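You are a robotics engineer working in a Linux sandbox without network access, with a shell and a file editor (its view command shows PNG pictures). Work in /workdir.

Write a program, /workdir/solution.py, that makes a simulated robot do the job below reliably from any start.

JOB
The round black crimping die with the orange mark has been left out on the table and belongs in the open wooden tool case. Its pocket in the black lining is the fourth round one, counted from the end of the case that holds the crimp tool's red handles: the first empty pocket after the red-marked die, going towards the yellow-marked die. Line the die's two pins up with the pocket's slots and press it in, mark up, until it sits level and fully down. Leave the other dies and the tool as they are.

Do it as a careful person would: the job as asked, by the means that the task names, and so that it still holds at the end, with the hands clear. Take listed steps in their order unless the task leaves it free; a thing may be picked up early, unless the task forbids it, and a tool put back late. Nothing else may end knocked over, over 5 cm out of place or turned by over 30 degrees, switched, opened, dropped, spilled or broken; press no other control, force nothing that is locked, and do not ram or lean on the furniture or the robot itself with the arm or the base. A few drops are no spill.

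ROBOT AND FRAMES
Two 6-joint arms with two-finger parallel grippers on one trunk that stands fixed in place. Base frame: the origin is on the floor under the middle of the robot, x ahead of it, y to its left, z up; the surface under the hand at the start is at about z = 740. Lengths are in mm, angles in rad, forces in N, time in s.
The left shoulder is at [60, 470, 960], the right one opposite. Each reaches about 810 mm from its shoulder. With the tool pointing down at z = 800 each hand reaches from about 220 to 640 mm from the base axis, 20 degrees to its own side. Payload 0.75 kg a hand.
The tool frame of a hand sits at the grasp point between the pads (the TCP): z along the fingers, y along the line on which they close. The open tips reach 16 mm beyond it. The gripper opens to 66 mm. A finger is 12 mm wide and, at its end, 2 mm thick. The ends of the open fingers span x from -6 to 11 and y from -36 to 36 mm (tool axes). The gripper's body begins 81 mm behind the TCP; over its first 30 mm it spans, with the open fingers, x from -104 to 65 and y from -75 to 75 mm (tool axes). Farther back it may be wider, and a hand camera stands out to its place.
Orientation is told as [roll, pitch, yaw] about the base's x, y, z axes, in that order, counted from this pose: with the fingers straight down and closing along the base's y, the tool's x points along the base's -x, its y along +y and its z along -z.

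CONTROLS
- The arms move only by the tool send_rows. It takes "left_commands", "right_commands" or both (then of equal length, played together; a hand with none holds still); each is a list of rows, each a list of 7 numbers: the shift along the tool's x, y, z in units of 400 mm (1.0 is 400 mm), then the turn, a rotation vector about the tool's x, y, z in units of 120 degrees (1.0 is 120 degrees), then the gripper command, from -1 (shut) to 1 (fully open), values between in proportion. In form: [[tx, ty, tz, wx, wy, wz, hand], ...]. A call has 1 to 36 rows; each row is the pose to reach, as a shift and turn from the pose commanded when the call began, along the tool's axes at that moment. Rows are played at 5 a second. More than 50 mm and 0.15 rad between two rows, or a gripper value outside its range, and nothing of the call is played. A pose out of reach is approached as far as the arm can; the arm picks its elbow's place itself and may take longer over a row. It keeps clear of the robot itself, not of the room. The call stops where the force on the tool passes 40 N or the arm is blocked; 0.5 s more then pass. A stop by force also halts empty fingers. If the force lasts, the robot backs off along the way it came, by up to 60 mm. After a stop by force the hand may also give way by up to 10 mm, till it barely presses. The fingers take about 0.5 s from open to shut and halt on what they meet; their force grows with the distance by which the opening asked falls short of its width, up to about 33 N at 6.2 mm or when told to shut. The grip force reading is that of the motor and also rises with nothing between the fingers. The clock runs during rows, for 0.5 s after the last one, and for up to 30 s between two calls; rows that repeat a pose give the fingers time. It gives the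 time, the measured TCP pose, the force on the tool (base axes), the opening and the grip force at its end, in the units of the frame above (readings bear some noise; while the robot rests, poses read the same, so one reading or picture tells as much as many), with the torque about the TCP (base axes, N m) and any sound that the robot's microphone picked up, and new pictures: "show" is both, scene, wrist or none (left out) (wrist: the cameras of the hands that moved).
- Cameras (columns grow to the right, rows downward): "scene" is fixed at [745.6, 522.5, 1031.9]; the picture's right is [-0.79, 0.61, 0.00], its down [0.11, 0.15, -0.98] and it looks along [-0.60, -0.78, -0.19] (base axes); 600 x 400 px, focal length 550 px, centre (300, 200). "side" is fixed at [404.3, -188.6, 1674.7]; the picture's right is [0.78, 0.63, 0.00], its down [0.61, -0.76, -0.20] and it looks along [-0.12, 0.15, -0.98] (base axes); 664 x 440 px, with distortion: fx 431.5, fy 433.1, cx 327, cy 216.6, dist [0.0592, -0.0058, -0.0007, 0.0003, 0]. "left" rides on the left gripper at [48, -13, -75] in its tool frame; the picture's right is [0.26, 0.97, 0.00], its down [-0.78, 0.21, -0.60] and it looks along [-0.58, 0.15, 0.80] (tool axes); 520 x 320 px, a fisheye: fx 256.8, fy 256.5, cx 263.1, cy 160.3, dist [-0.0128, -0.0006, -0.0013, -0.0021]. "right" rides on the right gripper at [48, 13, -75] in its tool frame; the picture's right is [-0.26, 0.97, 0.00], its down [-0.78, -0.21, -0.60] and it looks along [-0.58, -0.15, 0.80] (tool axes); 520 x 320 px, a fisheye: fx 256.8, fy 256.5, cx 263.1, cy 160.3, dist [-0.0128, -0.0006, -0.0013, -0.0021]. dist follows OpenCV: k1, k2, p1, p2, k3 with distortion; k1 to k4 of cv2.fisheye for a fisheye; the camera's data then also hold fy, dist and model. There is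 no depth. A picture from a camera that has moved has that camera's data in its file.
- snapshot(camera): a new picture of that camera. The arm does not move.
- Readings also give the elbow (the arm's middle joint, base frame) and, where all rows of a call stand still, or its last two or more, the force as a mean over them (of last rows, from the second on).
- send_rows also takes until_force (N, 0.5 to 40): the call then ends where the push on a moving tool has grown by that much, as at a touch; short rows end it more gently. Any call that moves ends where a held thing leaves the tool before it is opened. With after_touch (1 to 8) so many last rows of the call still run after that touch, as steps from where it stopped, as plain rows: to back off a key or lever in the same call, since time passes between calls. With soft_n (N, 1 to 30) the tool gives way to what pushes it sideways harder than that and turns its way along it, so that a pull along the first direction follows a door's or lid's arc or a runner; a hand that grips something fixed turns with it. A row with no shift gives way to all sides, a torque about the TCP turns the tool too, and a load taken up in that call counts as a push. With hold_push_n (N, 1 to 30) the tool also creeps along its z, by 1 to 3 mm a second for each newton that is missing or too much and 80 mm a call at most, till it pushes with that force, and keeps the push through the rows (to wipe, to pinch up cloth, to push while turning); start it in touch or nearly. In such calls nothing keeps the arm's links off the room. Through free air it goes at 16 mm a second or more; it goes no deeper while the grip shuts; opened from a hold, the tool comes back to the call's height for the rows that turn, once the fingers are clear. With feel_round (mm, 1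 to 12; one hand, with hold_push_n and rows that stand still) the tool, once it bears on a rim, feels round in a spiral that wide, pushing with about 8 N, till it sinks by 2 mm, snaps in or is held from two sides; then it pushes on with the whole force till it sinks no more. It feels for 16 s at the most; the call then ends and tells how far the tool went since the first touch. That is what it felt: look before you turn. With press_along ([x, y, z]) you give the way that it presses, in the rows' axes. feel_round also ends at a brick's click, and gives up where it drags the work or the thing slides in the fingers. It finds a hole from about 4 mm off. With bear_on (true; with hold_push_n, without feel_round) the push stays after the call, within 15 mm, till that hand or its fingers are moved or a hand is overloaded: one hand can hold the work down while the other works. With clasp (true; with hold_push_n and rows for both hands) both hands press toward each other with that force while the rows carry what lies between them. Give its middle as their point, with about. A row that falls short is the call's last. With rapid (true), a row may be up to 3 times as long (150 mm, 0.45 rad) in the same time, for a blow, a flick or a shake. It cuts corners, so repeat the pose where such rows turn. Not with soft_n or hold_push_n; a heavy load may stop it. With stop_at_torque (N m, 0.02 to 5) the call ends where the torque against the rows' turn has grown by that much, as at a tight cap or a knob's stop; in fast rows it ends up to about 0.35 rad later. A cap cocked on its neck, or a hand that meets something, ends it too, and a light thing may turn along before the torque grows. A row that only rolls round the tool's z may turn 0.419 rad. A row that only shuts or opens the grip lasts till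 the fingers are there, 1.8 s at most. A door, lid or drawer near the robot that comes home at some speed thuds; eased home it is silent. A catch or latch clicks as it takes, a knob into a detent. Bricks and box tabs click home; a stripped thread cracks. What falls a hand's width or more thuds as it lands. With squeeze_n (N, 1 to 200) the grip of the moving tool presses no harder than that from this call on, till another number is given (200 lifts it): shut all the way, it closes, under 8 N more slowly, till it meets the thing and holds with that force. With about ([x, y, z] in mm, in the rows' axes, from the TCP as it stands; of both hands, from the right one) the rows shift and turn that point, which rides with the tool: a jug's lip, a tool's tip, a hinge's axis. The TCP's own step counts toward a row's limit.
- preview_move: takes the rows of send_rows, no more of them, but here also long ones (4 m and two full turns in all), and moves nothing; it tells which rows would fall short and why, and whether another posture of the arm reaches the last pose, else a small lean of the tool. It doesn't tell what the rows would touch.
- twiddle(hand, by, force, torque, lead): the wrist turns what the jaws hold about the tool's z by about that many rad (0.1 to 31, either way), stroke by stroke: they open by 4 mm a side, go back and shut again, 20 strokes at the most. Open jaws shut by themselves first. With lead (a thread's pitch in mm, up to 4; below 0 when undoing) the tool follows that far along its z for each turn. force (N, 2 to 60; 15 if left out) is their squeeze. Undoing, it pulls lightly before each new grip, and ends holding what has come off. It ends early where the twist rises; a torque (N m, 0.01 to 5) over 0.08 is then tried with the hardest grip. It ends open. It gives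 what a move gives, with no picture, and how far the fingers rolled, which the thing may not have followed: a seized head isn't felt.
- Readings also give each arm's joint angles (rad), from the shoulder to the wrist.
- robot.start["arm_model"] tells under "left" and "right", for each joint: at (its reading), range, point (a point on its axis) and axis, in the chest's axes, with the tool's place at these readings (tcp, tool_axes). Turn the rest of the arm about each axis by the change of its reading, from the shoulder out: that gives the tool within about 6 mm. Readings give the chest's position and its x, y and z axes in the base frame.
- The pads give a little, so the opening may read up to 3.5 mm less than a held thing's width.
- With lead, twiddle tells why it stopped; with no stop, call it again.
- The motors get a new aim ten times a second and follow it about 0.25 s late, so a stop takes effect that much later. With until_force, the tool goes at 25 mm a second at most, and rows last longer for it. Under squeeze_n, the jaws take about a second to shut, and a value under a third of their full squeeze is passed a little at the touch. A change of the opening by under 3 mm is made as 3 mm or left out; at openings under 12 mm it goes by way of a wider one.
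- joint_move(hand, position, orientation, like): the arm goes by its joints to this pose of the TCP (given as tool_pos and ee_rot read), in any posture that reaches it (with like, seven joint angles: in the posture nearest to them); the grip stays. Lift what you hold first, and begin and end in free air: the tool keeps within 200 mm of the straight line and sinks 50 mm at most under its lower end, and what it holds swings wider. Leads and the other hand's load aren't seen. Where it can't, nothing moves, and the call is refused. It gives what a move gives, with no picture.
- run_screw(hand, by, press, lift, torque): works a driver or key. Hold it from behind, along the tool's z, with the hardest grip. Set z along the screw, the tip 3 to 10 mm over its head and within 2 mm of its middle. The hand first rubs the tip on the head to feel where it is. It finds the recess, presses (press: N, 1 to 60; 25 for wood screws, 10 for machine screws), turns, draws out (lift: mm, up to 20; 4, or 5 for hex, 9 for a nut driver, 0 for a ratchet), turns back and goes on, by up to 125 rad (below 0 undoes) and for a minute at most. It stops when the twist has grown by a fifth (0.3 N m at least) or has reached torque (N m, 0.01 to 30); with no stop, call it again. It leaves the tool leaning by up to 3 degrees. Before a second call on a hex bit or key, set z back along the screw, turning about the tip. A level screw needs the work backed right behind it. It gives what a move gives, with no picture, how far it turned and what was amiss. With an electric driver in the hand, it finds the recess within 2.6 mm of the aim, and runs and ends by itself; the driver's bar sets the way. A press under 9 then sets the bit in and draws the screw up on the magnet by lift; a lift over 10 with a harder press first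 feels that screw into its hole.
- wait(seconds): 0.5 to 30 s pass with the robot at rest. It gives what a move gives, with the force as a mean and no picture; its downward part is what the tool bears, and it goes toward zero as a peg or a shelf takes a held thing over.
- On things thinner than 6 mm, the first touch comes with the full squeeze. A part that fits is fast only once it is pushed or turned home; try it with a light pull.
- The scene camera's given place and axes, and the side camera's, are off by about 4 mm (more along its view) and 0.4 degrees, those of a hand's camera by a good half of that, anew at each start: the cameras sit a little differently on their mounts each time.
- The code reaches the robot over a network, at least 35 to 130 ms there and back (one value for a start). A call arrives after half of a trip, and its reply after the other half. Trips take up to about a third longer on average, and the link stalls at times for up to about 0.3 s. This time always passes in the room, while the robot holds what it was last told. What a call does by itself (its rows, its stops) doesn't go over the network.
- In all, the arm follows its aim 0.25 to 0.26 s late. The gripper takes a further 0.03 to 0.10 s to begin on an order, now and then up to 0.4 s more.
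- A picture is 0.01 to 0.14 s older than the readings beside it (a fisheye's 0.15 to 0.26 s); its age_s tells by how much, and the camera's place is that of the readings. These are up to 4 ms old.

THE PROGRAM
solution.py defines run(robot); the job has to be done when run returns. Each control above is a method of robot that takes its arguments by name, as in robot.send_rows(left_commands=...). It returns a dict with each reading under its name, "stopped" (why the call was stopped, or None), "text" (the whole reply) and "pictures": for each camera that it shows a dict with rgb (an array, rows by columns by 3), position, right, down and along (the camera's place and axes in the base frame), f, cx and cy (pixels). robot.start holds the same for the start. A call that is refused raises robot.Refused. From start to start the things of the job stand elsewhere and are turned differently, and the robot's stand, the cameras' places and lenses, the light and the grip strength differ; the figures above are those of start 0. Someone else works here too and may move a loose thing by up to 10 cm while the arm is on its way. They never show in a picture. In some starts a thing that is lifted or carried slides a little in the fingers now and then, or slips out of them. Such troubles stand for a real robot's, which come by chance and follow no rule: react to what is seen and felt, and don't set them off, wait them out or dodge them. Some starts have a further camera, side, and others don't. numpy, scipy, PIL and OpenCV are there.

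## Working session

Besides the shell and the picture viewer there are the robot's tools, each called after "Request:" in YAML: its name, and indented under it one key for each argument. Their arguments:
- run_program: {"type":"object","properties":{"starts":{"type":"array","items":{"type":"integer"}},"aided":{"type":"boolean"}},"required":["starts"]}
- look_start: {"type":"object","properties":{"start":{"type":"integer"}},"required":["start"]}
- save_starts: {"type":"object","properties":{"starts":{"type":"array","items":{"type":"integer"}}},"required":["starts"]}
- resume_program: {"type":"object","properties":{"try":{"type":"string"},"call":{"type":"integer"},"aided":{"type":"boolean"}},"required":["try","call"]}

Start 0 reads:
time: 0.0
left_tool_pos: [281.0, 72.9, 1063.6]
left_ee_rot: [0.009, 0.007, -0.003]
left_ft_force: [0.3, -0.9, 0.5]
left_moment: [0.05, -0.02, 0.0]
left_opening: 66.0
left_gripper_force: 0.0
left_joint angles: [1.063, 0.354, 0.0, 1.075, 0.002, 1.724, 1.059]
left_elbow: [138.1, 330.0, 1221.1]
right_tool_pos: [400.4, -355.8, 1055.5]
right_ee_rot: [-0.005, 0.009, 0.002]
right_ft_force: [-0.8, -0.6, -0.4]
right_moment: [-0.01, -0.01, -0.01]
right_opening: 66.0
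right_gripper_force: 0.0
right_joint angles: [0.325, 0.005, 0.0, 1.58, -0.002, 1.567, 0.321]
right_elbow: [118.1, -449.9, 1260.1]
chest position: [-0.1, 0.2, 959.9]
chest axes: [[1.0, -0.0002, 0.0], [0.0002, 1.0, 0.0], [0.0, 0.0, 1.0]]
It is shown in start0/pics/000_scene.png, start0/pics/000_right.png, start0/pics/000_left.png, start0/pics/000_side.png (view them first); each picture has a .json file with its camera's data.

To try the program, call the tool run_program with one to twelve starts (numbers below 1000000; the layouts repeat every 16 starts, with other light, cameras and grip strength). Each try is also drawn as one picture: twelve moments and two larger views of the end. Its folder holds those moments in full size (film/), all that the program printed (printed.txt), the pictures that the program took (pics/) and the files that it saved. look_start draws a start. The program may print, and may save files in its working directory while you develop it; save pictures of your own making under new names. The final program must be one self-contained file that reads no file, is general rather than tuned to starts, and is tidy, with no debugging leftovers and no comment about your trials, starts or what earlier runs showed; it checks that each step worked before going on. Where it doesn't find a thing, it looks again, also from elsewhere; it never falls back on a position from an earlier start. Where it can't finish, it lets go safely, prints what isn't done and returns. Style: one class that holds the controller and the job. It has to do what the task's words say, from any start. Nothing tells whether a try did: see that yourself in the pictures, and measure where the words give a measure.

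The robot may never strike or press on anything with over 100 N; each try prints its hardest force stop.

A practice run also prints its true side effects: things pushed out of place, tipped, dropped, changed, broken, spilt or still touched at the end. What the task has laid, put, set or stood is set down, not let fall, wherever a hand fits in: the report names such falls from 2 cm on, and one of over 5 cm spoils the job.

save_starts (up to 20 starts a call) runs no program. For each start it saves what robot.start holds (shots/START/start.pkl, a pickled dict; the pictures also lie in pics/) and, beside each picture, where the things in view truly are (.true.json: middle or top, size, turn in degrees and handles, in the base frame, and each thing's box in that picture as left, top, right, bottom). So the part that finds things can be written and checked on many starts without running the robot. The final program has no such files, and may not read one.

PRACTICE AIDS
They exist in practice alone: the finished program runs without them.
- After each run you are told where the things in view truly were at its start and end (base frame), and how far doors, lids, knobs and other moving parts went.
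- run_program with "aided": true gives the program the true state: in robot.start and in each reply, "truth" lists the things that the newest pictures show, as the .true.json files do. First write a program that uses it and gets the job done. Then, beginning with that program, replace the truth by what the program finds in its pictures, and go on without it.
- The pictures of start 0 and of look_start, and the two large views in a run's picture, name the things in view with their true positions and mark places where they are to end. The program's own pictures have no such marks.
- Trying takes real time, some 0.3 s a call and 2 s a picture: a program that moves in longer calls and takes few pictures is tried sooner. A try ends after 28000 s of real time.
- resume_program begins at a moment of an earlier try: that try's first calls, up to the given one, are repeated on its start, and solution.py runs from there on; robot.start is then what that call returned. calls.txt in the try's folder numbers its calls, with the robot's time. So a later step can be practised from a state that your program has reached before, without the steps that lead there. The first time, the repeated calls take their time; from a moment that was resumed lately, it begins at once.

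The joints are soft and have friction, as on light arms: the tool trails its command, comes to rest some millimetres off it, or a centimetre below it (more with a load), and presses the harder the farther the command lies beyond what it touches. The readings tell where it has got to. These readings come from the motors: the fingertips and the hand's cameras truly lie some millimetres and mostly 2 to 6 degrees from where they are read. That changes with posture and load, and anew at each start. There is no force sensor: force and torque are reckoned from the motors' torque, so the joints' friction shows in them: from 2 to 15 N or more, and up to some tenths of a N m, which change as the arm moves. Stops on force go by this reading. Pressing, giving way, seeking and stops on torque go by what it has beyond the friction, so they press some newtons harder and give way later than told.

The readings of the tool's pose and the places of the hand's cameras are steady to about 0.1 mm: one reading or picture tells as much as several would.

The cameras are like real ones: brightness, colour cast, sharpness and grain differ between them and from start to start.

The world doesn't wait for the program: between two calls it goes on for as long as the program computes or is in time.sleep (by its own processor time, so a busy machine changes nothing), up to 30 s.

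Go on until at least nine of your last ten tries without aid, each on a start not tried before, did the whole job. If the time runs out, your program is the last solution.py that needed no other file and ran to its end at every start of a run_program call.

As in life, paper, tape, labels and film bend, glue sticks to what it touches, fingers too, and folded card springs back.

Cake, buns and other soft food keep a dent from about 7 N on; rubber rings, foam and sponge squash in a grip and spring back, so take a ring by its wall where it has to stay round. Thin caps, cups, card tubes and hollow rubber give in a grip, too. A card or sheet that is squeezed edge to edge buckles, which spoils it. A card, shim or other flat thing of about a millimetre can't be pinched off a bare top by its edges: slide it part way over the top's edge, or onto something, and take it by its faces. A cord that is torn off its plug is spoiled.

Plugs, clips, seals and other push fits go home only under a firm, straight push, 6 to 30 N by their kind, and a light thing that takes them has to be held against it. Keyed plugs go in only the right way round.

```bash
cd /workdir; ls -laR . | head -60; cat start0/pics/*.json; nproc; python3 -c "import cv2, scipy, numpy; print(cv2.__version__, scipy.__version__, numpy.__version__)"
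```

```text
.:
total 16
drwxr-xr-x  4 agent agent 4096 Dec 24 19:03 .
drwxr-xr-x 22 root  root  4096 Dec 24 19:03 ..
drwxr-xr-x  2 agent agent 4096 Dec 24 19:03 pics
drwxr-xr-x  3 agent agent 4096 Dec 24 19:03 start0

./pics:
total 8
drwxr-xr-x 2 agent agent 4096 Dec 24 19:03 .
drwxr-xr-x 4 agent agent 4096 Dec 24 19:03 ..

./start0:
total 12
drwxr-xr-x 3 agent agent 4096 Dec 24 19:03 .
drwxr-xr-x 4 agent agent 4096 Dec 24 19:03 ..
drwxr-xr-x 2 agent agent 4096 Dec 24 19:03 pics

./start0/pics:
total 1392
drwxr-xr-x 2 agent agent   4096 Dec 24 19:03 .
drwxr-xr-x 3 agent agent   4096 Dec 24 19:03 ..
-rw-r--r-- 1 agent agent    274 Jan  1  1970 000_left.json
-rw-r--r-- 1 agent agent 268894 Jan  1  1970 000_left.png
-rw-r--r-- 1 agent agent    278 Jan  1  1970 000_right.json
-rw-r--r-- 1 agent agent 256742 Jan  1  1970 000_right.png
-rw-r--r-- 1 agent agent    195 Jan  1  1970 000_scene.json
-rw-r--r-- 1 agent agent 339962 Jan  1  1970 000_scene.png
-rw-r--r-- 1 agent agent    275 Jan  1  1970 000_side.json
-rw-r--r-- 1 agent agent 529664 Jan  1  1970 000_side.png
{"position": [233.7, 59.8, 1138.8], "right": [-0.2541, 0.9671, 0.0101], "down": [0.7793, 0.1986, 0.5943], "along": [0.5727, 0.1589, -0.8042], "f": 256.8, "cx": 263.1, "cy": 160.3, "fy": 256.5, "dist": [-0.0128, -0.0006, -0.0013, -0.0021], "model": "fisheye", "age_s": 0.193}{"position": [353.4, -342.8, 1130.3], "right": [0.2527, 0.9676, -0.0063], "down": [0.7812, -0.2001, 0.5913], "along": [0.5708, -0.1543, -0.8065], "f": 256.8, "cx": 263.1, "cy": 160.3, "fy": 256.5, "dist": [-0.0128, -0.0006, -0.0013, -0.0021], "model": "fisheye", "age_s": 0.243}{"position": [745.6, 522.5, 1031.9], "right": [-0.792, 0.6105, 0.0], "down": [0.1138, 0.1476, -0.9825], "along": [-0.5998, -0.7782, -0.1864], "f": 549.5, "cx": 300.0, "cy":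 200.0, "age_s": 0.048}{"position": [404.3, -188.6, 1674.7], "right": [0.7791, 0.6269, 0.0], "down": [0.6146, -0.7639, -0.1967], "along": [-0.1233, 0.1533, -0.9805], "f": 431.5, "cx": 327.0, "cy": 216.6, "fy": 433.1, "dist": [0.0592, -0.0058, -0.0007, 0.0003, 0], "model": "radial", "age_s": 0.049}2
4.12.0 1.16.1 2.3.5
```

View /workdir/start0/pics/000_scene.png

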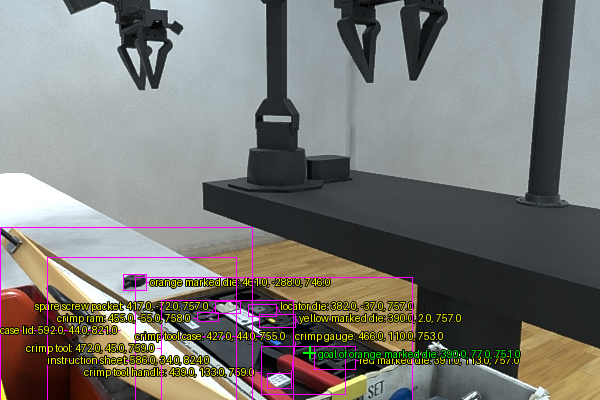

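View /workdir/start0/pics/000_right.png

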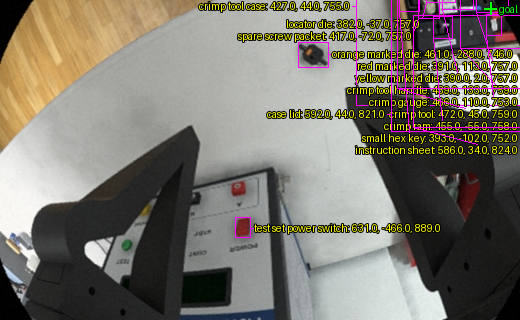

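View /workdir/start0/pics/000_left.png

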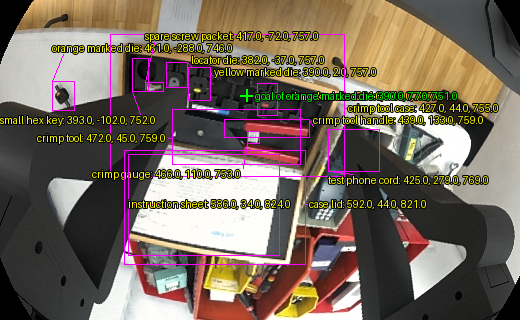

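View /workdir/start0/pics/000_side.png

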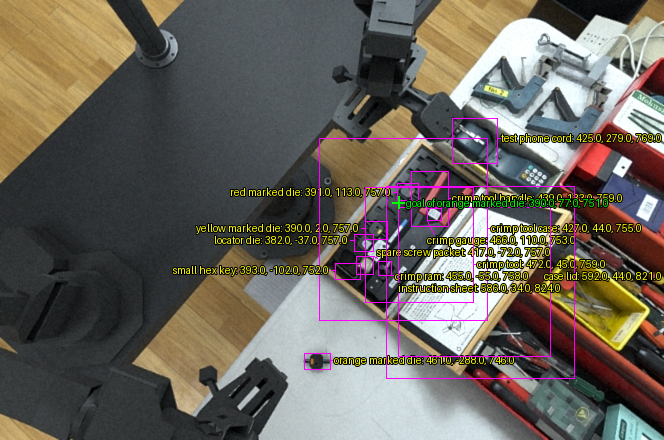

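Request:
save_starts:
  starts: [0,1,2,3,4,5,6,7,8,9,10,11,12,13,14,15]

```text
shots/0: start.pkl, pics/000_scene.true.json, pics/000_right.true.json, pics/000_left.true.json, pics/000_side.true.json
shots/1: start.pkl, pics/000_scene.true.json, pics/000_right.true.json, pics/000_left.true.json, pics/000_side.true.json
shots/2: start.pkl, pics/000_scene.true.json, pics/000_right.true.json, pics/000_left.true.json, pics/000_side.true.json
shots/3: start.pkl, pics/000_scene.true.json, pics/000_right.true.json, pics/000_left.true.json, pics/000_side.true.json
shots/4: start.pkl, pics/000_scene.true.json, pics/000_right.true.json, pics/000_left.true.json, pics/000_side.true.json
shots/5: start.pkl, pics/000_scene.true.json, pics/000_right.true.json, pics/000_left.true.json, pics/000_side.true.json
shots/6: start.pkl, pics/000_scene.true.json, pics/000_right.true.json, pics/000_left.true.json, pics/000_side.true.json
shots/7: start.pkl, pics/000_scene.true.json, pics/000_right.true.json, pics/000_left.true.json, pics/000_side.true.json
shots/8: start.pkl, pics/000_scene.true.json, pics/000_right.true.json, pics/000_left.true.json, pics/000_side.true.json
shots/9: start.pkl, pics/000_scene.true.json, pics/000_right.true.json, pics/000_left.true.json, pics/000_side.true.json
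shots/10: start.pkl, pics/000_scene.true.json, pics/000_right.true.json, pics/000_left.true.json, pics/000_side.true.json
shots/11: start.pkl, pics/000_scene.true.json, pics/000_right.true.json, pics/000_left.true.json, pics/000_side.true.json
shots/12: start.pkl, pics/000_scene.true.json, pics/000_right.true.json, pics/000_left.true.json, pics/000_side.true.json
shots/13: start.pkl, pics/000_scene.true.json, pics/000_right.true.json, pics/000_left.true.json, pics/000_side.true.json
shots/14: start.pkl, pics/000_scene.true.json, pics/000_right.true.json, pics/000_left.true.json, pics/000_side.true.json
shots/15: start.pkl, pics/000_scene.true.json, pics/000_right.true.json, pics/000_left.true.json, pics/000_side.true.json
```

```bash
cd /workdir; ls shots/0 shots/0/pics; cat shots/0/pics/000_left.true.json; echo; python3 -c "
import pickle,pprint
s=pickle.load(open('shots/0/start.pkl','rb'))
for k,v in s.items():
    if k=='pictures':
        for c,p in v.items(): print(c,{a:(b if a!='rgb' else b.shape) for a,b in p.items()})
    else: print(k,':',v)
"
```

```text
shots/0:
pics
start.pkl

shots/0/pics:
000_left.json
000_left.png
000_left.true.json
000_right.json
000_right.png
000_right.true.json
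000_scene.json
000_scene.png
000_scene.true.json
000_side.json
000_side.png
000_side.true.json
{"time_s": 0.0, "things": [{"name": "orange marked die", "centre": [461.0, -288.0, 746.0], "size": [30.0, 54.0, 12.0], "yaw": -53.0, "tilt": 0, "foot_top_z": [740.0, 752.0], "box": [52, 81, 74, 110]}, {"name": "fourth die pocket", "top": [390.0, 77.0, 751.0], "size": [33.0, 30.0], "yaw": -90.0}, {"name": "test set power switch", "centre": [631.0, -466.0, 889.0], "moves": "turns", "axis": [0.05, 1.0, 0.0], "pivot": [635.0, -467.0, 890.0], "now": -14.0, "shut_open": [-14.0, 14.0]}, {"name": "red marked die", "centre": [391.0, 113.0, 757.0], "size": [30.0, 54.0, 12.0], "yaw": -90.0, "tilt": 0, "foot_top_z": [751.0, 763.0], "box": [257, 83, 277, 115]}, {"name": "yellow marked die", "centre": [390.0, 2.0, 757.0], "size": [30.0, 54.0, 12.0], "yaw": -90.0, "tilt": 0, "foot_top_z": [751.0, 763.0], "box": [188, 67, 210, 100]}, {"name": "locator die", "centre": [382.0, -37.0, 757.0], "size": [30.0, 40.0, 12.0], "yaw": -90.0, "tilt": 0, "foot_top_z": [751.0, 763.0], "box": [166, 62, 187, 87]}, {"name": "crimp tool case", "centre": [427.0, 44.0, 755.0], "size": [360.0, 180.0, 30.0], "yaw": -90.0, "tilt": 0, "foot_top_z": [740.0, 770.0], "box": [110, 34, 344, 176]}, {"name": "crimp tool handle", "centre": [439.0, 133.0, 759.0], "moves": "turns", "axis": [0.0, 0.0, -1.0], "pivot": [455.0, 46.0, 759.0], "now": -0.0, "shut_open": [0.0, 13.0], "box": [224, 119, 309, 137]}, {"name": "crimp gauge", "centre": [466.0, 110.0, 753.0], "size": [18.0, 24.0, 4.0], "yaw": -84.0, "tilt": 0, "foot_top_z": [751.0, 755.0], "box": [247, 131, 259, 143]}, {"name": "spare screw packet", "centre": [417.0, -72.0, 757.0], "size": [27.0, 28.0, 13.0], "yaw": -90.0, "tilt": 0, "foot_top_z": [751.0, 764.0], "box": [145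, 82, 163, 91]}, {"name": "crimp tool", "centre": [472.0, 45.0, 759.0], "size": [314.0, 58.0, 16.0], "yaw": -90.0, "tilt": 0, "foot_top_z": [751.0, 767.0], "box": [172, 109, 300, 164]}, {"name": "crimp ram", "centre": [455.0, -55.0, 758.0], "moves": "slides", "axis": [0.0, -1.0, 0.0], "now": -0.0, "shut_open": [0.0, 4.0]}, {"name": "small hex key", "centre": [393.0, -102.0, 752.0], "size": [19.0, 54.0, 3.0], "yaw": -90.0, "tilt": 0, "foot_top_z": [751.0, 754.0], "box": [132, 58, 148, 91]}, {"name": "test phone cord", "centre": [425.0, 279.0, 769.0], "corners": [[465.0, 248.0, 777.0], [470.0, 316.0, 782.0], [381.0, 315.0, 762.0], [380.0, 249.0, 747.0]], "top_z": 782.0, "box": [328, 129, 379, 171]}, {"name": "instruction sheet", "centre": [586.0, 34.0, 824.0], "corners": [[642.0, -108.0, 876.0], [642.0, 176.0, 876.0], [530.0, 176.0, 772.0], [530.0, -108.0, 773.0]], "top_z": 876.0, "own_corners": [[642.0, -108.0, 876.0], [642.0, 176.0, 876.0], [530.0, 176.0, 772.0], [530.0, -108.0, 773.0]], "lies_open": 0.76, "box": [128, 154, 279, 255]}, {"name": "case lid", "centre": [592.0, 44.0, 821.0], "handles": [[655.0, 45.0, 882.0]], "moves": "turns", "axis": [0.0, 1.0, 0.0], "pivot": [518.0, 45.0, 770.0], "now": 137.0, "shut_open": [0.0, 137.0], "box": [124, 150, 305, 264]}]}
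stopped : None
text : time: 0.0
left_tool_pos: [281.0, 72.9, 1063.6]
left_ee_rot: [0.009, 0.007, -0.003]
left_ft_force: [0.3, -0.9, 0.5]
left_moment: [0.05, -0.02, 0.0]
left_opening: 66.0
left_gripper_force: 0.0
left_joint angles: [1.063, 0.354, 0.0, 1.075, 0.002, 1.724, 1.059]
left_elbow: [138.1, 330.0, 1221.1]
right_tool_pos: [400.4, -355.8, 1055.5]
right_ee_rot: [-0.005, 0.009, 0.002]
right_ft_force: [-0.8, -0.6, -0.4]
right_moment: [-0.01, -0.01, -0.01]
right_opening: 66.0
right_gripper_force: 0.0
right_joint angles: [0.325, 0.005, 0.0, 1.58, -0.002, 1.567, 0.321]
right_elbow: [118.1, -449.9, 1260.1]
chest position: [-0.1, 0.2, 959.9]
chest axes: [[1.0, -0.0002, 0.0], [0.0002, 1.0, 0.0], [0.0, 0.0, 1.0]]
time : 0.0
left_tool_pos : [281.0, 72.9, 1063.6]
left_ee_rot : [0.009, 0.007, -0.003]
left_ft_force : [0.3, -0.9, 0.5]
left_moment : [0.05, -0.02, 0.0]
left_opening : 66.0
left_gripper_force : 0.0
left_joint angles : [1.063, 0.354, 0.0, 1.075, 0.002, 1.724, 1.059]
left_elbow : [138.1, 330.0, 1221.1]
right_tool_pos : [400.4, -355.8, 1055.5]
right_ee_rot : [-0.005, 0.009, 0.002]
right_ft_force : [-0.8, -0.6, -0.4]
right_moment : [-0.01, -0.01, -0.01]
right_opening : 66.0
right_gripper_force : 0.0
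right_joint angles : [0.325, 0.005, 0.0, 1.58, -0.002, 1.567, 0.321]
right_elbow : [118.1, -449.9, 1260.1]
chest position : [-0.1, 0.2, 959.9]
chest axes : [[1.0, -0.0002, 0.0], [0.0002, 1.0, 0.0], [0.0, 0.0, 1.0]]
scene {'position': array([ 745.6,  522.5, 1031.9]), 'right': array([-0.792 ,  0.6105,  0.    ]), 'down': array([ 0.1138,  0.1476, -0.9825]), 'along': array([-0.5998, -0.7782, -0.1864]), 'f': 549.5, 'cx': 300.0, 'cy': 200.0, 'age_s': 0.048, 'rgb': (400, 600, 3)}
right {'position': array([ 353.4, -342.8, 1130.3]), 'right': array([ 0.2527,  0.9676, -0.0063]), 'down': array([ 0.7812, -0.2001,  0.5913]), 'along': array([ 0.5708, -0.1543, -0.8065]), 'f': 256.8, 'cx': 263.1, 'cy': 160.3, 'fy': 256.5, 'dist': array([-0.0128, -0.0006, -0.0013, -0.0021]), 'model': 'fisheye', 'age_s': 0.243, 'rgb': (320, 520, 3)}
left {'position': array([ 233.7,   59.8, 1138.8]), 'right': array([-0.2541,  0.9671,  0.0101]), 'down': array([0.7793, 0.1986, 0.5943]), 'along': array([ 0.5727,  0.1589, -0.8042]), 'f': 256.8, 'cx': 263.1, 'cy': 160.3, 'fy': 256.5, 'dist': array([-0.0128, -0.0006, -0.0013, -0.0021]), 'model': 'fisheye', 'age_s': 0.193, 'rgb': (320, 520, 3)}
side {'position': array([ 404.3, -188.6, 1674.7]), 'right': array([0.7791, 0.6269, 0.    ]), 'down': array([ 0.6146, -0.7639, -0.1967]), 'along': array([-0.1233,  0.1533, -0.9805]), 'f': 431.5, 'cx': 327.0, 'cy': 216.6, 'fy': 433.1, 'dist': array([ 0.0592, -0.0058, -0.0007,  0.0003,  0.    ]), 'model': 'radial', 'age_s': 0.049, 'rgb': (440, 664, 3)}
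arm_model : {'left': {'at': [1.06238, 0.35395, 0.0, 1.07477, 0.00157, 1.72421, 1.05924], 'range': [[-3.05433, 3.05433], [-1.81514, 1.22173], [0.0, 0.0], [0.03491, 3.10669], [-3.05433, 3.05433], [-1.8326, 2.19911], [-3.05433, 3.05433]], 'point': [[60.0, 470.0, -48.0], [60.0, 470.0, 0.0], [60.0, 470.0, 0.0], [137.8, 330.4, 260.8], [234.2, 157.4, 289.1], [282.4, 70.9, 303.2], [281.7, 71.9, 198.5]], 'axis': [[0.0, 0.0, -1.0], [0.8735, 0.4868, 0.0], [0.0, 0.0, 0.0], [0.8735, 0.4868, 0.0], [-0.4819, 0.8647, -0.1415], [0.8736, 0.4866, -0.0016], [0.0069, -0.0092, 0.9999]], 'slides': [False, False, False, False, False, False, False], 'tcp': [281.1, 72.8, 103.5], 'tool_axes': [[-1.0, 0.0026, 0.0061], [0.0026, 1.0, 0.0092], [-0.0061, 0.0092, -0.9999]]}, 'right': {'at': [0.32481, 0.00559, 0.0, 1.58005, -0.00157, 1.56661, 0.32149], 'range': [[-3.05433, 3.05433], [-1.81514, 1.22173], [0.0, 0.0], [0.03491, 3.10669], [-3.05433, 3.05433], [-1.8326, 2.19911], [-3.05433, 3.05433]], 'point': [[60.0, -470.0, -48.1], [60.0, -470.0, 0.0], [60.0, -470.0, 0.0], [118.0, -450.5, 299.7], [307.5, -386.6, 296.7], [402.3, -354.7, 295.2], [401.3, -355.2, 190.5]], 'axis': [[0.0, 0.0, 1.0], [-0.3192, 0.9477, 0.0], [0.0, 0.0, 0.0], [-0.3192, 0.9477, 0.0], [0.9476, 0.3191, -0.0148], [-0.3192, 0.9477, -0.0016], [-0.0096, -0.0049, -0.9999]], 'slides': [False, False, False, False, False, False, False], 'tcp': [400.5, -355.7, 95.5], 'tool_axes': [[-1.0, -0.0026, 0.0088], [-0.0026, 1.0, -0.0048], [-0.0088, -0.0049, -1.0]]}}
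```

```bash
cd /workdir; cat > ov.py <<'E'
import pickle,json,glob,numpy as np
from PIL import Image
for i in range(16):
    s=pickle.load(open(f'shots/{i}/start.pkl','rb'))
    T={}
    for f in glob.glob(f'shots/{i}/pics/*.true.json'):
        for t in json.load(open(f))['things']: T[t['name']]=t
    print(i,list(s['pictures']),s['left_tool_pos'],s['right_tool_pos'], s['left_ee_rot'],s['right_ee_rot'])
    for n in ['orange marked die','fourth die pocket','crimp tool case','red marked die','yellow marked die','case lid']:
        t=T.get(n)
        if t: print('    ',n,t.get('centre',t.get('top')),t.get('yaw'),t.get('size'),t.get('now'))
    print('    ',[n for n in T if n not in ['orange marked die','fourth die pocket','crimp tool case','red marked die','yellow marked die','case lid']][:30] if i<3 else '')
E
python3 ov.py
python3 -c "
from PIL import Image
import os
for cam in ['side','left','right','scene']:
    ims=[Image.open(f'/workdir/shots/{i}/pics/000_{cam}.png') for i in range(16) if os.path.exists(f'/workdir/shots/{i}/pics/000_{cam}.png')]
    print(cam,[im.size for im in ims])
    w=max(i.size[0] for i in ims);h=max(i.size[1] for i in ims)
    M=Image.new('RGB',(w*4,h*4))
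    for k,im in enumerate(ims): M.paste(im,((k%4)*w,(k//4)*h))
    M.save(f'/workdir/pics/all_{cam}.png')
"
```

```text
0 ['scene', 'right', 'left', 'side'] [281.0, 72.9, 1063.6] [400.4, -355.8, 1055.5] [0.009, 0.007, -0.003] [-0.005, 0.009, 0.002]
     orange marked die [461.0, -288.0, 746.0] -53.0 [30.0, 54.0, 12.0] None
     fourth die pocket [390.0, 77.0, 751.0] -90.0 [33.0, 30.0] None
     crimp tool case [427.0, 44.0, 755.0] -90.0 [360.0, 180.0, 30.0] None
     red marked die [391.0, 113.0, 757.0] -90.0 [30.0, 54.0, 12.0] None
     yellow marked die [390.0, 2.0, 757.0] -90.0 [30.0, 54.0, 12.0] None
     case lid [592.0, 44.0, 821.0] None None 137.0
     ['test set power switch', 'locator die', 'crimp tool handle', 'crimp gauge', 'spare screw packet', 'crimp tool', 'crimp ram', 'small hex key', 'test phone cord', 'instruction sheet']
1 ['scene', 'right', 'left', 'side'] [382.2, 169.0, 977.2] [361.0, -211.2, 1030.7] [0.009, 0.011, -0.002] [-0.006, 0.005, -0.005]
     orange marked die [513.0, -208.0, 746.0] 55.0 [30.0, 54.0, 12.0] None
     fourth die pocket [390.0, 177.0, 751.0] -90.0 [33.0, 30.0] None
     crimp tool case [427.0, 145.0, 755.0] -90.0 [360.0, 180.0, 30.0] None
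     red marked die [391.0, 213.0, 757.0] -90.0 [30.0, 54.0, 12.0] None
     yellow marked die [390.0, 102.0, 757.0] -90.0 [30.0, 54.0, 12.0] None
     case lid [592.0, 144.0, 821.0] None None 137.0
     ['crimp tool handle', 'crimp gauge', 'crimp tool', 'locator die', 'instruction sheet', 'crimp ram', 'spare screw packet', 'test phone plug', 'small hex key', 'test phone cord']
2 ['scene', 'right', 'left', 'side'] [341.9, 93.4, 1032.4] [365.4, -204.1, 1030.0] [0.011, 0.007, -0.002] [-0.009, 0.009, 0.0]
     orange marked die [608.0, -224.0, 746.0] 135.0 [30.0, 54.0, 12.0] None
     fourth die pocket [440.0, 127.0, 751.0] -90.0 [33.0, 30.0] None
     crimp tool case [477.0, 94.0, 755.0] -90.0 [360.0, 180.0, 30.0] None
     red marked die [441.0, 163.0, 757.0] -90.0 [30.0, 54.0, 12.0] None
     yellow marked die [440.0, 52.0, 757.0] -90.0 [30.0, 54.0, 12.0] None
     case lid [642.0, 94.0, 821.0] None None 137.0
     ['locator die', 'crimp tool handle', 'spare screw packet', 'small hex key', 'crimp tool', 'crimp gauge', 'crimp ram', 'instruction sheet', 'test phone cord', 'red jumper wire']
3 ['scene', 'right', 'left', 'side'] [282.8, 64.1, 1052.3] [366.3, -201.5, 1030.4] [0.01, 0.007, -0.002] [-0.005, 0.009, 0.0]
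     orange marked die [564.0, -249.0, 746.0] -39.0 [30.0, 54.0, 12.0] None
     fourth die pocket [440.0, 127.0, 751.0] -90.0 [33.0, 30.0] None
     crimp tool case [477.0, 94.0, 755.0] -90.0 [360.0, 180.0, 30.0] None
     red marked die [441.0, 163.0, 757.0] -90.0 [30.0, 54.0, 12.0] None
     yellow marked die [440.0, 52.0, 757.0] -90.0 [30.0, 54.0, 12.0] None
     
4 ['scene', 'right', 'left', 'side'] [279.2, 79.8, 1064.9] [366.0, -202.9, 1012.8] [0.01, 0.007, -0.001] [-0.009, 0.007, 0.0]
     orange marked die [550.0, -267.0, 746.0] -70.0 [30.0, 54.0, 12.0] None
     fourth die pocket [390.0, 127.0, 751.0] -90.0 [33.0, 30.0] None
     crimp tool case [427.0, 94.0, 755.0] -90.0 [360.0, 180.0, 30.0] None
     red marked die [391.0, 163.0, 757.0] -90.0 [30.0, 54.0, 12.0] None
     yellow marked die [390.0, 52.0, 757.0] -90.0 [30.0, 54.0, 12.0] None
     case lid [592.0, 94.0, 821.0] None None 137.0
     
5 ['scene', 'right', 'left', 'side'] [377.9, 178.1, 995.9] [394.3, -137.7, 963.8] [0.005, 0.01, 0.0] [-0.01, 0.011, 0.001]
     orange marked die [479.0, -172.0, 746.0] -8.0 [30.0, 54.0, 12.0] None
     fourth die pocket [440.0, 177.0, 751.0] -90.0 [33.0, 30.0] None
     crimp tool case [477.0, 145.0, 755.0] -90.0 [360.0, 180.0, 30.0] None
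     red marked die [441.0, 213.0, 757.0] -90.0 [30.0, 54.0, 12.0] None
     yellow marked die [440.0, 102.0, 757.0] -90.0 [30.0, 54.0, 12.0] None
     case lid [642.0, 144.0, 821.0] None None 137.0
     
6 ['scene', 'right', 'left', 'side'] [280.6, 72.9, 1048.2] [459.6, -381.6, 1011.9] [0.011, 0.007, -0.002] [-0.002, 0.011, 0.002]
     orange marked die [542.0, -311.0, 746.0] 168.0 [30.0, 54.0, 12.0] None
     fourth die pocket [440.0, 77.0, 751.0] -90.0 [33.0, 30.0] None
     crimp tool case [477.0, 45.0, 755.0] -90.0 [360.0, 180.0, 30.0] None
     red marked die [441.0, 113.0, 757.0] -90.0 [30.0, 54.0, 12.0] None
     yellow marked die [440.0, 2.0, 757.0] -90.0 [30.0, 54.0, 12.0] None
     
7 ['scene', 'right', 'left', 'side'] [284.5, 57.1, 1057.0] [451.0, -341.5, 1029.1] [0.012, 0.007, -0.002] [-0.003, 0.008, 0.002]
     orange marked die [563.0, -268.0, 746.0] 108.0 [30.0, 54.0, 12.0] None
     fourth die pocket [440.0, 77.0, 751.0] -90.0 [33.0, 30.0] None
     crimp tool case [477.0, 44.0, 755.0] -90.0 [360.0, 180.0, 30.0] None
     red marked die [441.0, 113.0, 757.0] -90.0 [30.0, 54.0, 12.0] None
     yellow marked die [440.0, 2.0, 757.0] -90.0 [30.0, 54.0, 12.0] None
     
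8 ['scene', 'right', 'left', 'side'] [336.5, 110.9, 1013.2] [365.6, -203.1, 1002.1] [0.012, 0.007, 0.0] [-0.007, 0.009, 0.0]
     orange marked die [525.0, -298.0, 746.0] 45.0 [30.0, 54.0, 12.0] None
     fourth die pocket [440.0, 127.0, 751.0] -90.0 [33.0, 30.0] None
     crimp tool case [477.0, 94.0, 755.0] -90.0 [360.0, 180.0, 30.0] None
     red marked die [441.0, 163.0, 757.0] -90.0 [30.0, 54.0, 12.0] None
     yellow marked die [440.0, 52.0, 757.0] -90.0 [30.0, 54.0, 12.0] None
     case lid [642.0, 94.0, 821.0] None None 137.0
     
9 ['scene', 'right', 'left', 'side'] [400.2, 120.5, 964.1] [444.6, -330.8, 988.2] [0.01, 0.008, -0.002] [-0.005, 0.007, -0.004]
     orange marked die [536.0, -300.0, 746.0] -14.0 [30.0, 54.0, 12.0] None
     fourth die pocket [440.0, 127.0, 751.0] -90.0 [33.0, 30.0] None
     crimp tool case [477.0, 94.0, 755.0] -90.0 [360.0, 180.0, 30.0] None
     red marked die [441.0, 163.0, 757.0] -90.0 [30.0, 54.0, 12.0] None
     yellow marked die [440.0, 52.0, 757.0] -90.0 [30.0, 54.0, 12.0] None
     case lid [642.0, 94.0, 821.0] None None 137.0
     
10 ['scene', 'right', 'left', 'side'] [370.8, 193.3, 1003.6] [336.6, -108.7, 982.5] [0.009, 0.009, -0.002] [-0.012, 0.008, 0.002]
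     orange marked die [569.0, -142.0, 746.0] 6.0 [30.0, 54.0, 12.0] None
     fourth die pocket [490.0, 177.0, 751.0] -90.0 [33.0, 30.0] None
     crimp tool case [527.0, 144.0, 755.0] -90.0 [360.0, 180.0, 30.0] None
     red marked die [491.0, 213.0, 757.0] -90.0 [30.0, 54.0, 12.0] None
     yellow marked die [490.0, 102.0, 757.0] -90.0 [30.0, 54.0, 12.0] None
     case lid [692.0, 144.0, 821.0] None None 137.0
     
11 ['scene', 'right', 'left', 'side'] [333.1, 121.0, 995.5] [374.2, -187.0, 1021.3] [0.007, 0.007, -0.003] [-0.009, 0.009, 0.0]
     orange marked die [672.0, -260.0, 746.0] 162.0 [30.0, 54.0, 12.0] None
     fourth die pocket [490.0, 77.0, 751.0] -90.0 [33.0, 30.0] None
     crimp tool case [527.0, 44.0, 755.0] -90.0 [360.0, 180.0, 30.0] None
     red marked die [491.0, 113.0, 757.0] -90.0 [30.0, 54.0, 12.0] None
     yellow marked die [490.0, 2.0, 757.0] -90.0 [30.0, 54.0, 12.0] None
     
12 ['scene', 'right', 'left', 'side'] [339.3, 101.8, 989.1] [391.5, -235.5, 1045.9] [0.01, 0.007, -0.002] [-0.007, 0.009, 0.0]
     orange marked die [484.0, -271.0, 746.0] 149.0 [30.0, 54.0, 12.0] None
     fourth die pocket [440.0, 77.0, 751.0] -90.0 [33.0, 30.0] None
     crimp tool case [477.0, 44.0, 755.0] -90.0 [360.0, 180.0, 30.0] None
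     red marked die [441.0, 113.0, 757.0] -90.0 [30.0, 54.0, 12.0] None
     yellow marked die [440.0, 2.0, 757.0] -90.0 [30.0, 54.0, 12.0] None
     case lid [642.0, 44.0, 821.0] None None 137.0
     
13 ['scene', 'right', 'left', 'side'] [335.6, 113.6, 1047.7] [368.7, -197.1, 1028.5] [0.012, 0.007, -0.002] [-0.007, 0.009, 0.002]
     orange marked die [552.0, -218.0, 746.0] -76.0 [30.0, 54.0, 12.0] None
     fourth die pocket [390.0, 127.0, 751.0] -90.0 [33.0, 30.0] None
     crimp tool case [427.0, 95.0, 755.0] -90.0 [360.0, 180.0, 30.0] None
     red marked die [391.0, 163.0, 757.0] -90.0 [30.0, 54.0, 12.0] None
     yellow marked die [390.0, 52.0, 757.0] -90.0 [30.0, 54.0, 12.0] None
     case lid [592.0, 94.0, 821.0] None None 137.0
     
14 ['scene', 'right', 'left', 'side'] [350.6, 49.9, 1011.5] [348.5, -231.2, 990.2] [0.012, 0.007, -0.002] [-0.005, 0.007, 0.002]
     orange marked die [529.0, -262.0, 746.0] 29.0 [30.0, 54.0, 12.0] None
     fourth die pocket [490.0, 77.0, 751.0] -90.0 [33.0, 30.0] None
     crimp tool case [527.0, 44.0, 755.0] -90.0 [360.0, 180.0, 30.0] None
     red marked die [491.0, 113.0, 757.0] -90.0 [30.0, 54.0, 12.0] None
     yellow marked die [490.0, 2.0, 757.0] -90.0 [30.0, 54.0, 12.0] None
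     case lid [692.0, 44.0, 821.0] None None 137.0
     
15 ['scene', 'right', 'left', 'side'] [345.7, 76.7, 1005.7] [370.6, -193.6, 1007.8] [0.011, 0.007, -0.004] [-0.01, 0.007, 0.002]
     orange marked die [582.0, -238.0, 746.0] -95.0 [30.0, 54.0, 12.0] None
     fourth die pocket [490.0, 127.0, 751.0] -90.0 [33.0, 30.0] None
     crimp tool case [527.0, 94.0, 755.0] -90.0 [360.0, 180.0, 30.0] None
     red marked die [491.0, 163.0, 757.0] -90.0 [30.0, 54.0, 12.0] None
     yellow marked die [490.0, 52.0, 757.0] -90.0 [30.0, 54.0, 12.0] None
     case lid [692.0, 94.0, 821.0] None None 137.0
     
side [(664, 440), (664, 440), (664, 440), (664, 440), (664, 440), (664, 440), (664, 440), (664, 440), (664, 440), (664, 440), (664, 440), (664, 440), (664, 440), (664, 440), (664, 440), (664, 440)]
left [(520, 320), (520, 320), (520, 320), (520, 320), (520, 320), (520, 320), (520, 320), (520, 320), (520, 320), (520, 320), (520, 320), (520, 320), (520, 320), (520, 320), (520, 320), (520, 320)]
right [(520, 320), (520, 320), (520, 320), (520, 320), (520, 320), (520, 320), (520, 320), (520, 320), (520, 320), (520, 320), (520, 320), (520, 320), (520, 320), (520, 320), (520, 320), (520, 320)]
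scene [(600, 400), (600, 400), (600, 400), (600, 400), (600, 400), (600, 400), (600, 400), (600, 400), (600, 400), (600, 400), (600, 400), (600, 400), (600, 400), (600, 400), (600, 400), (600, 400)]
```

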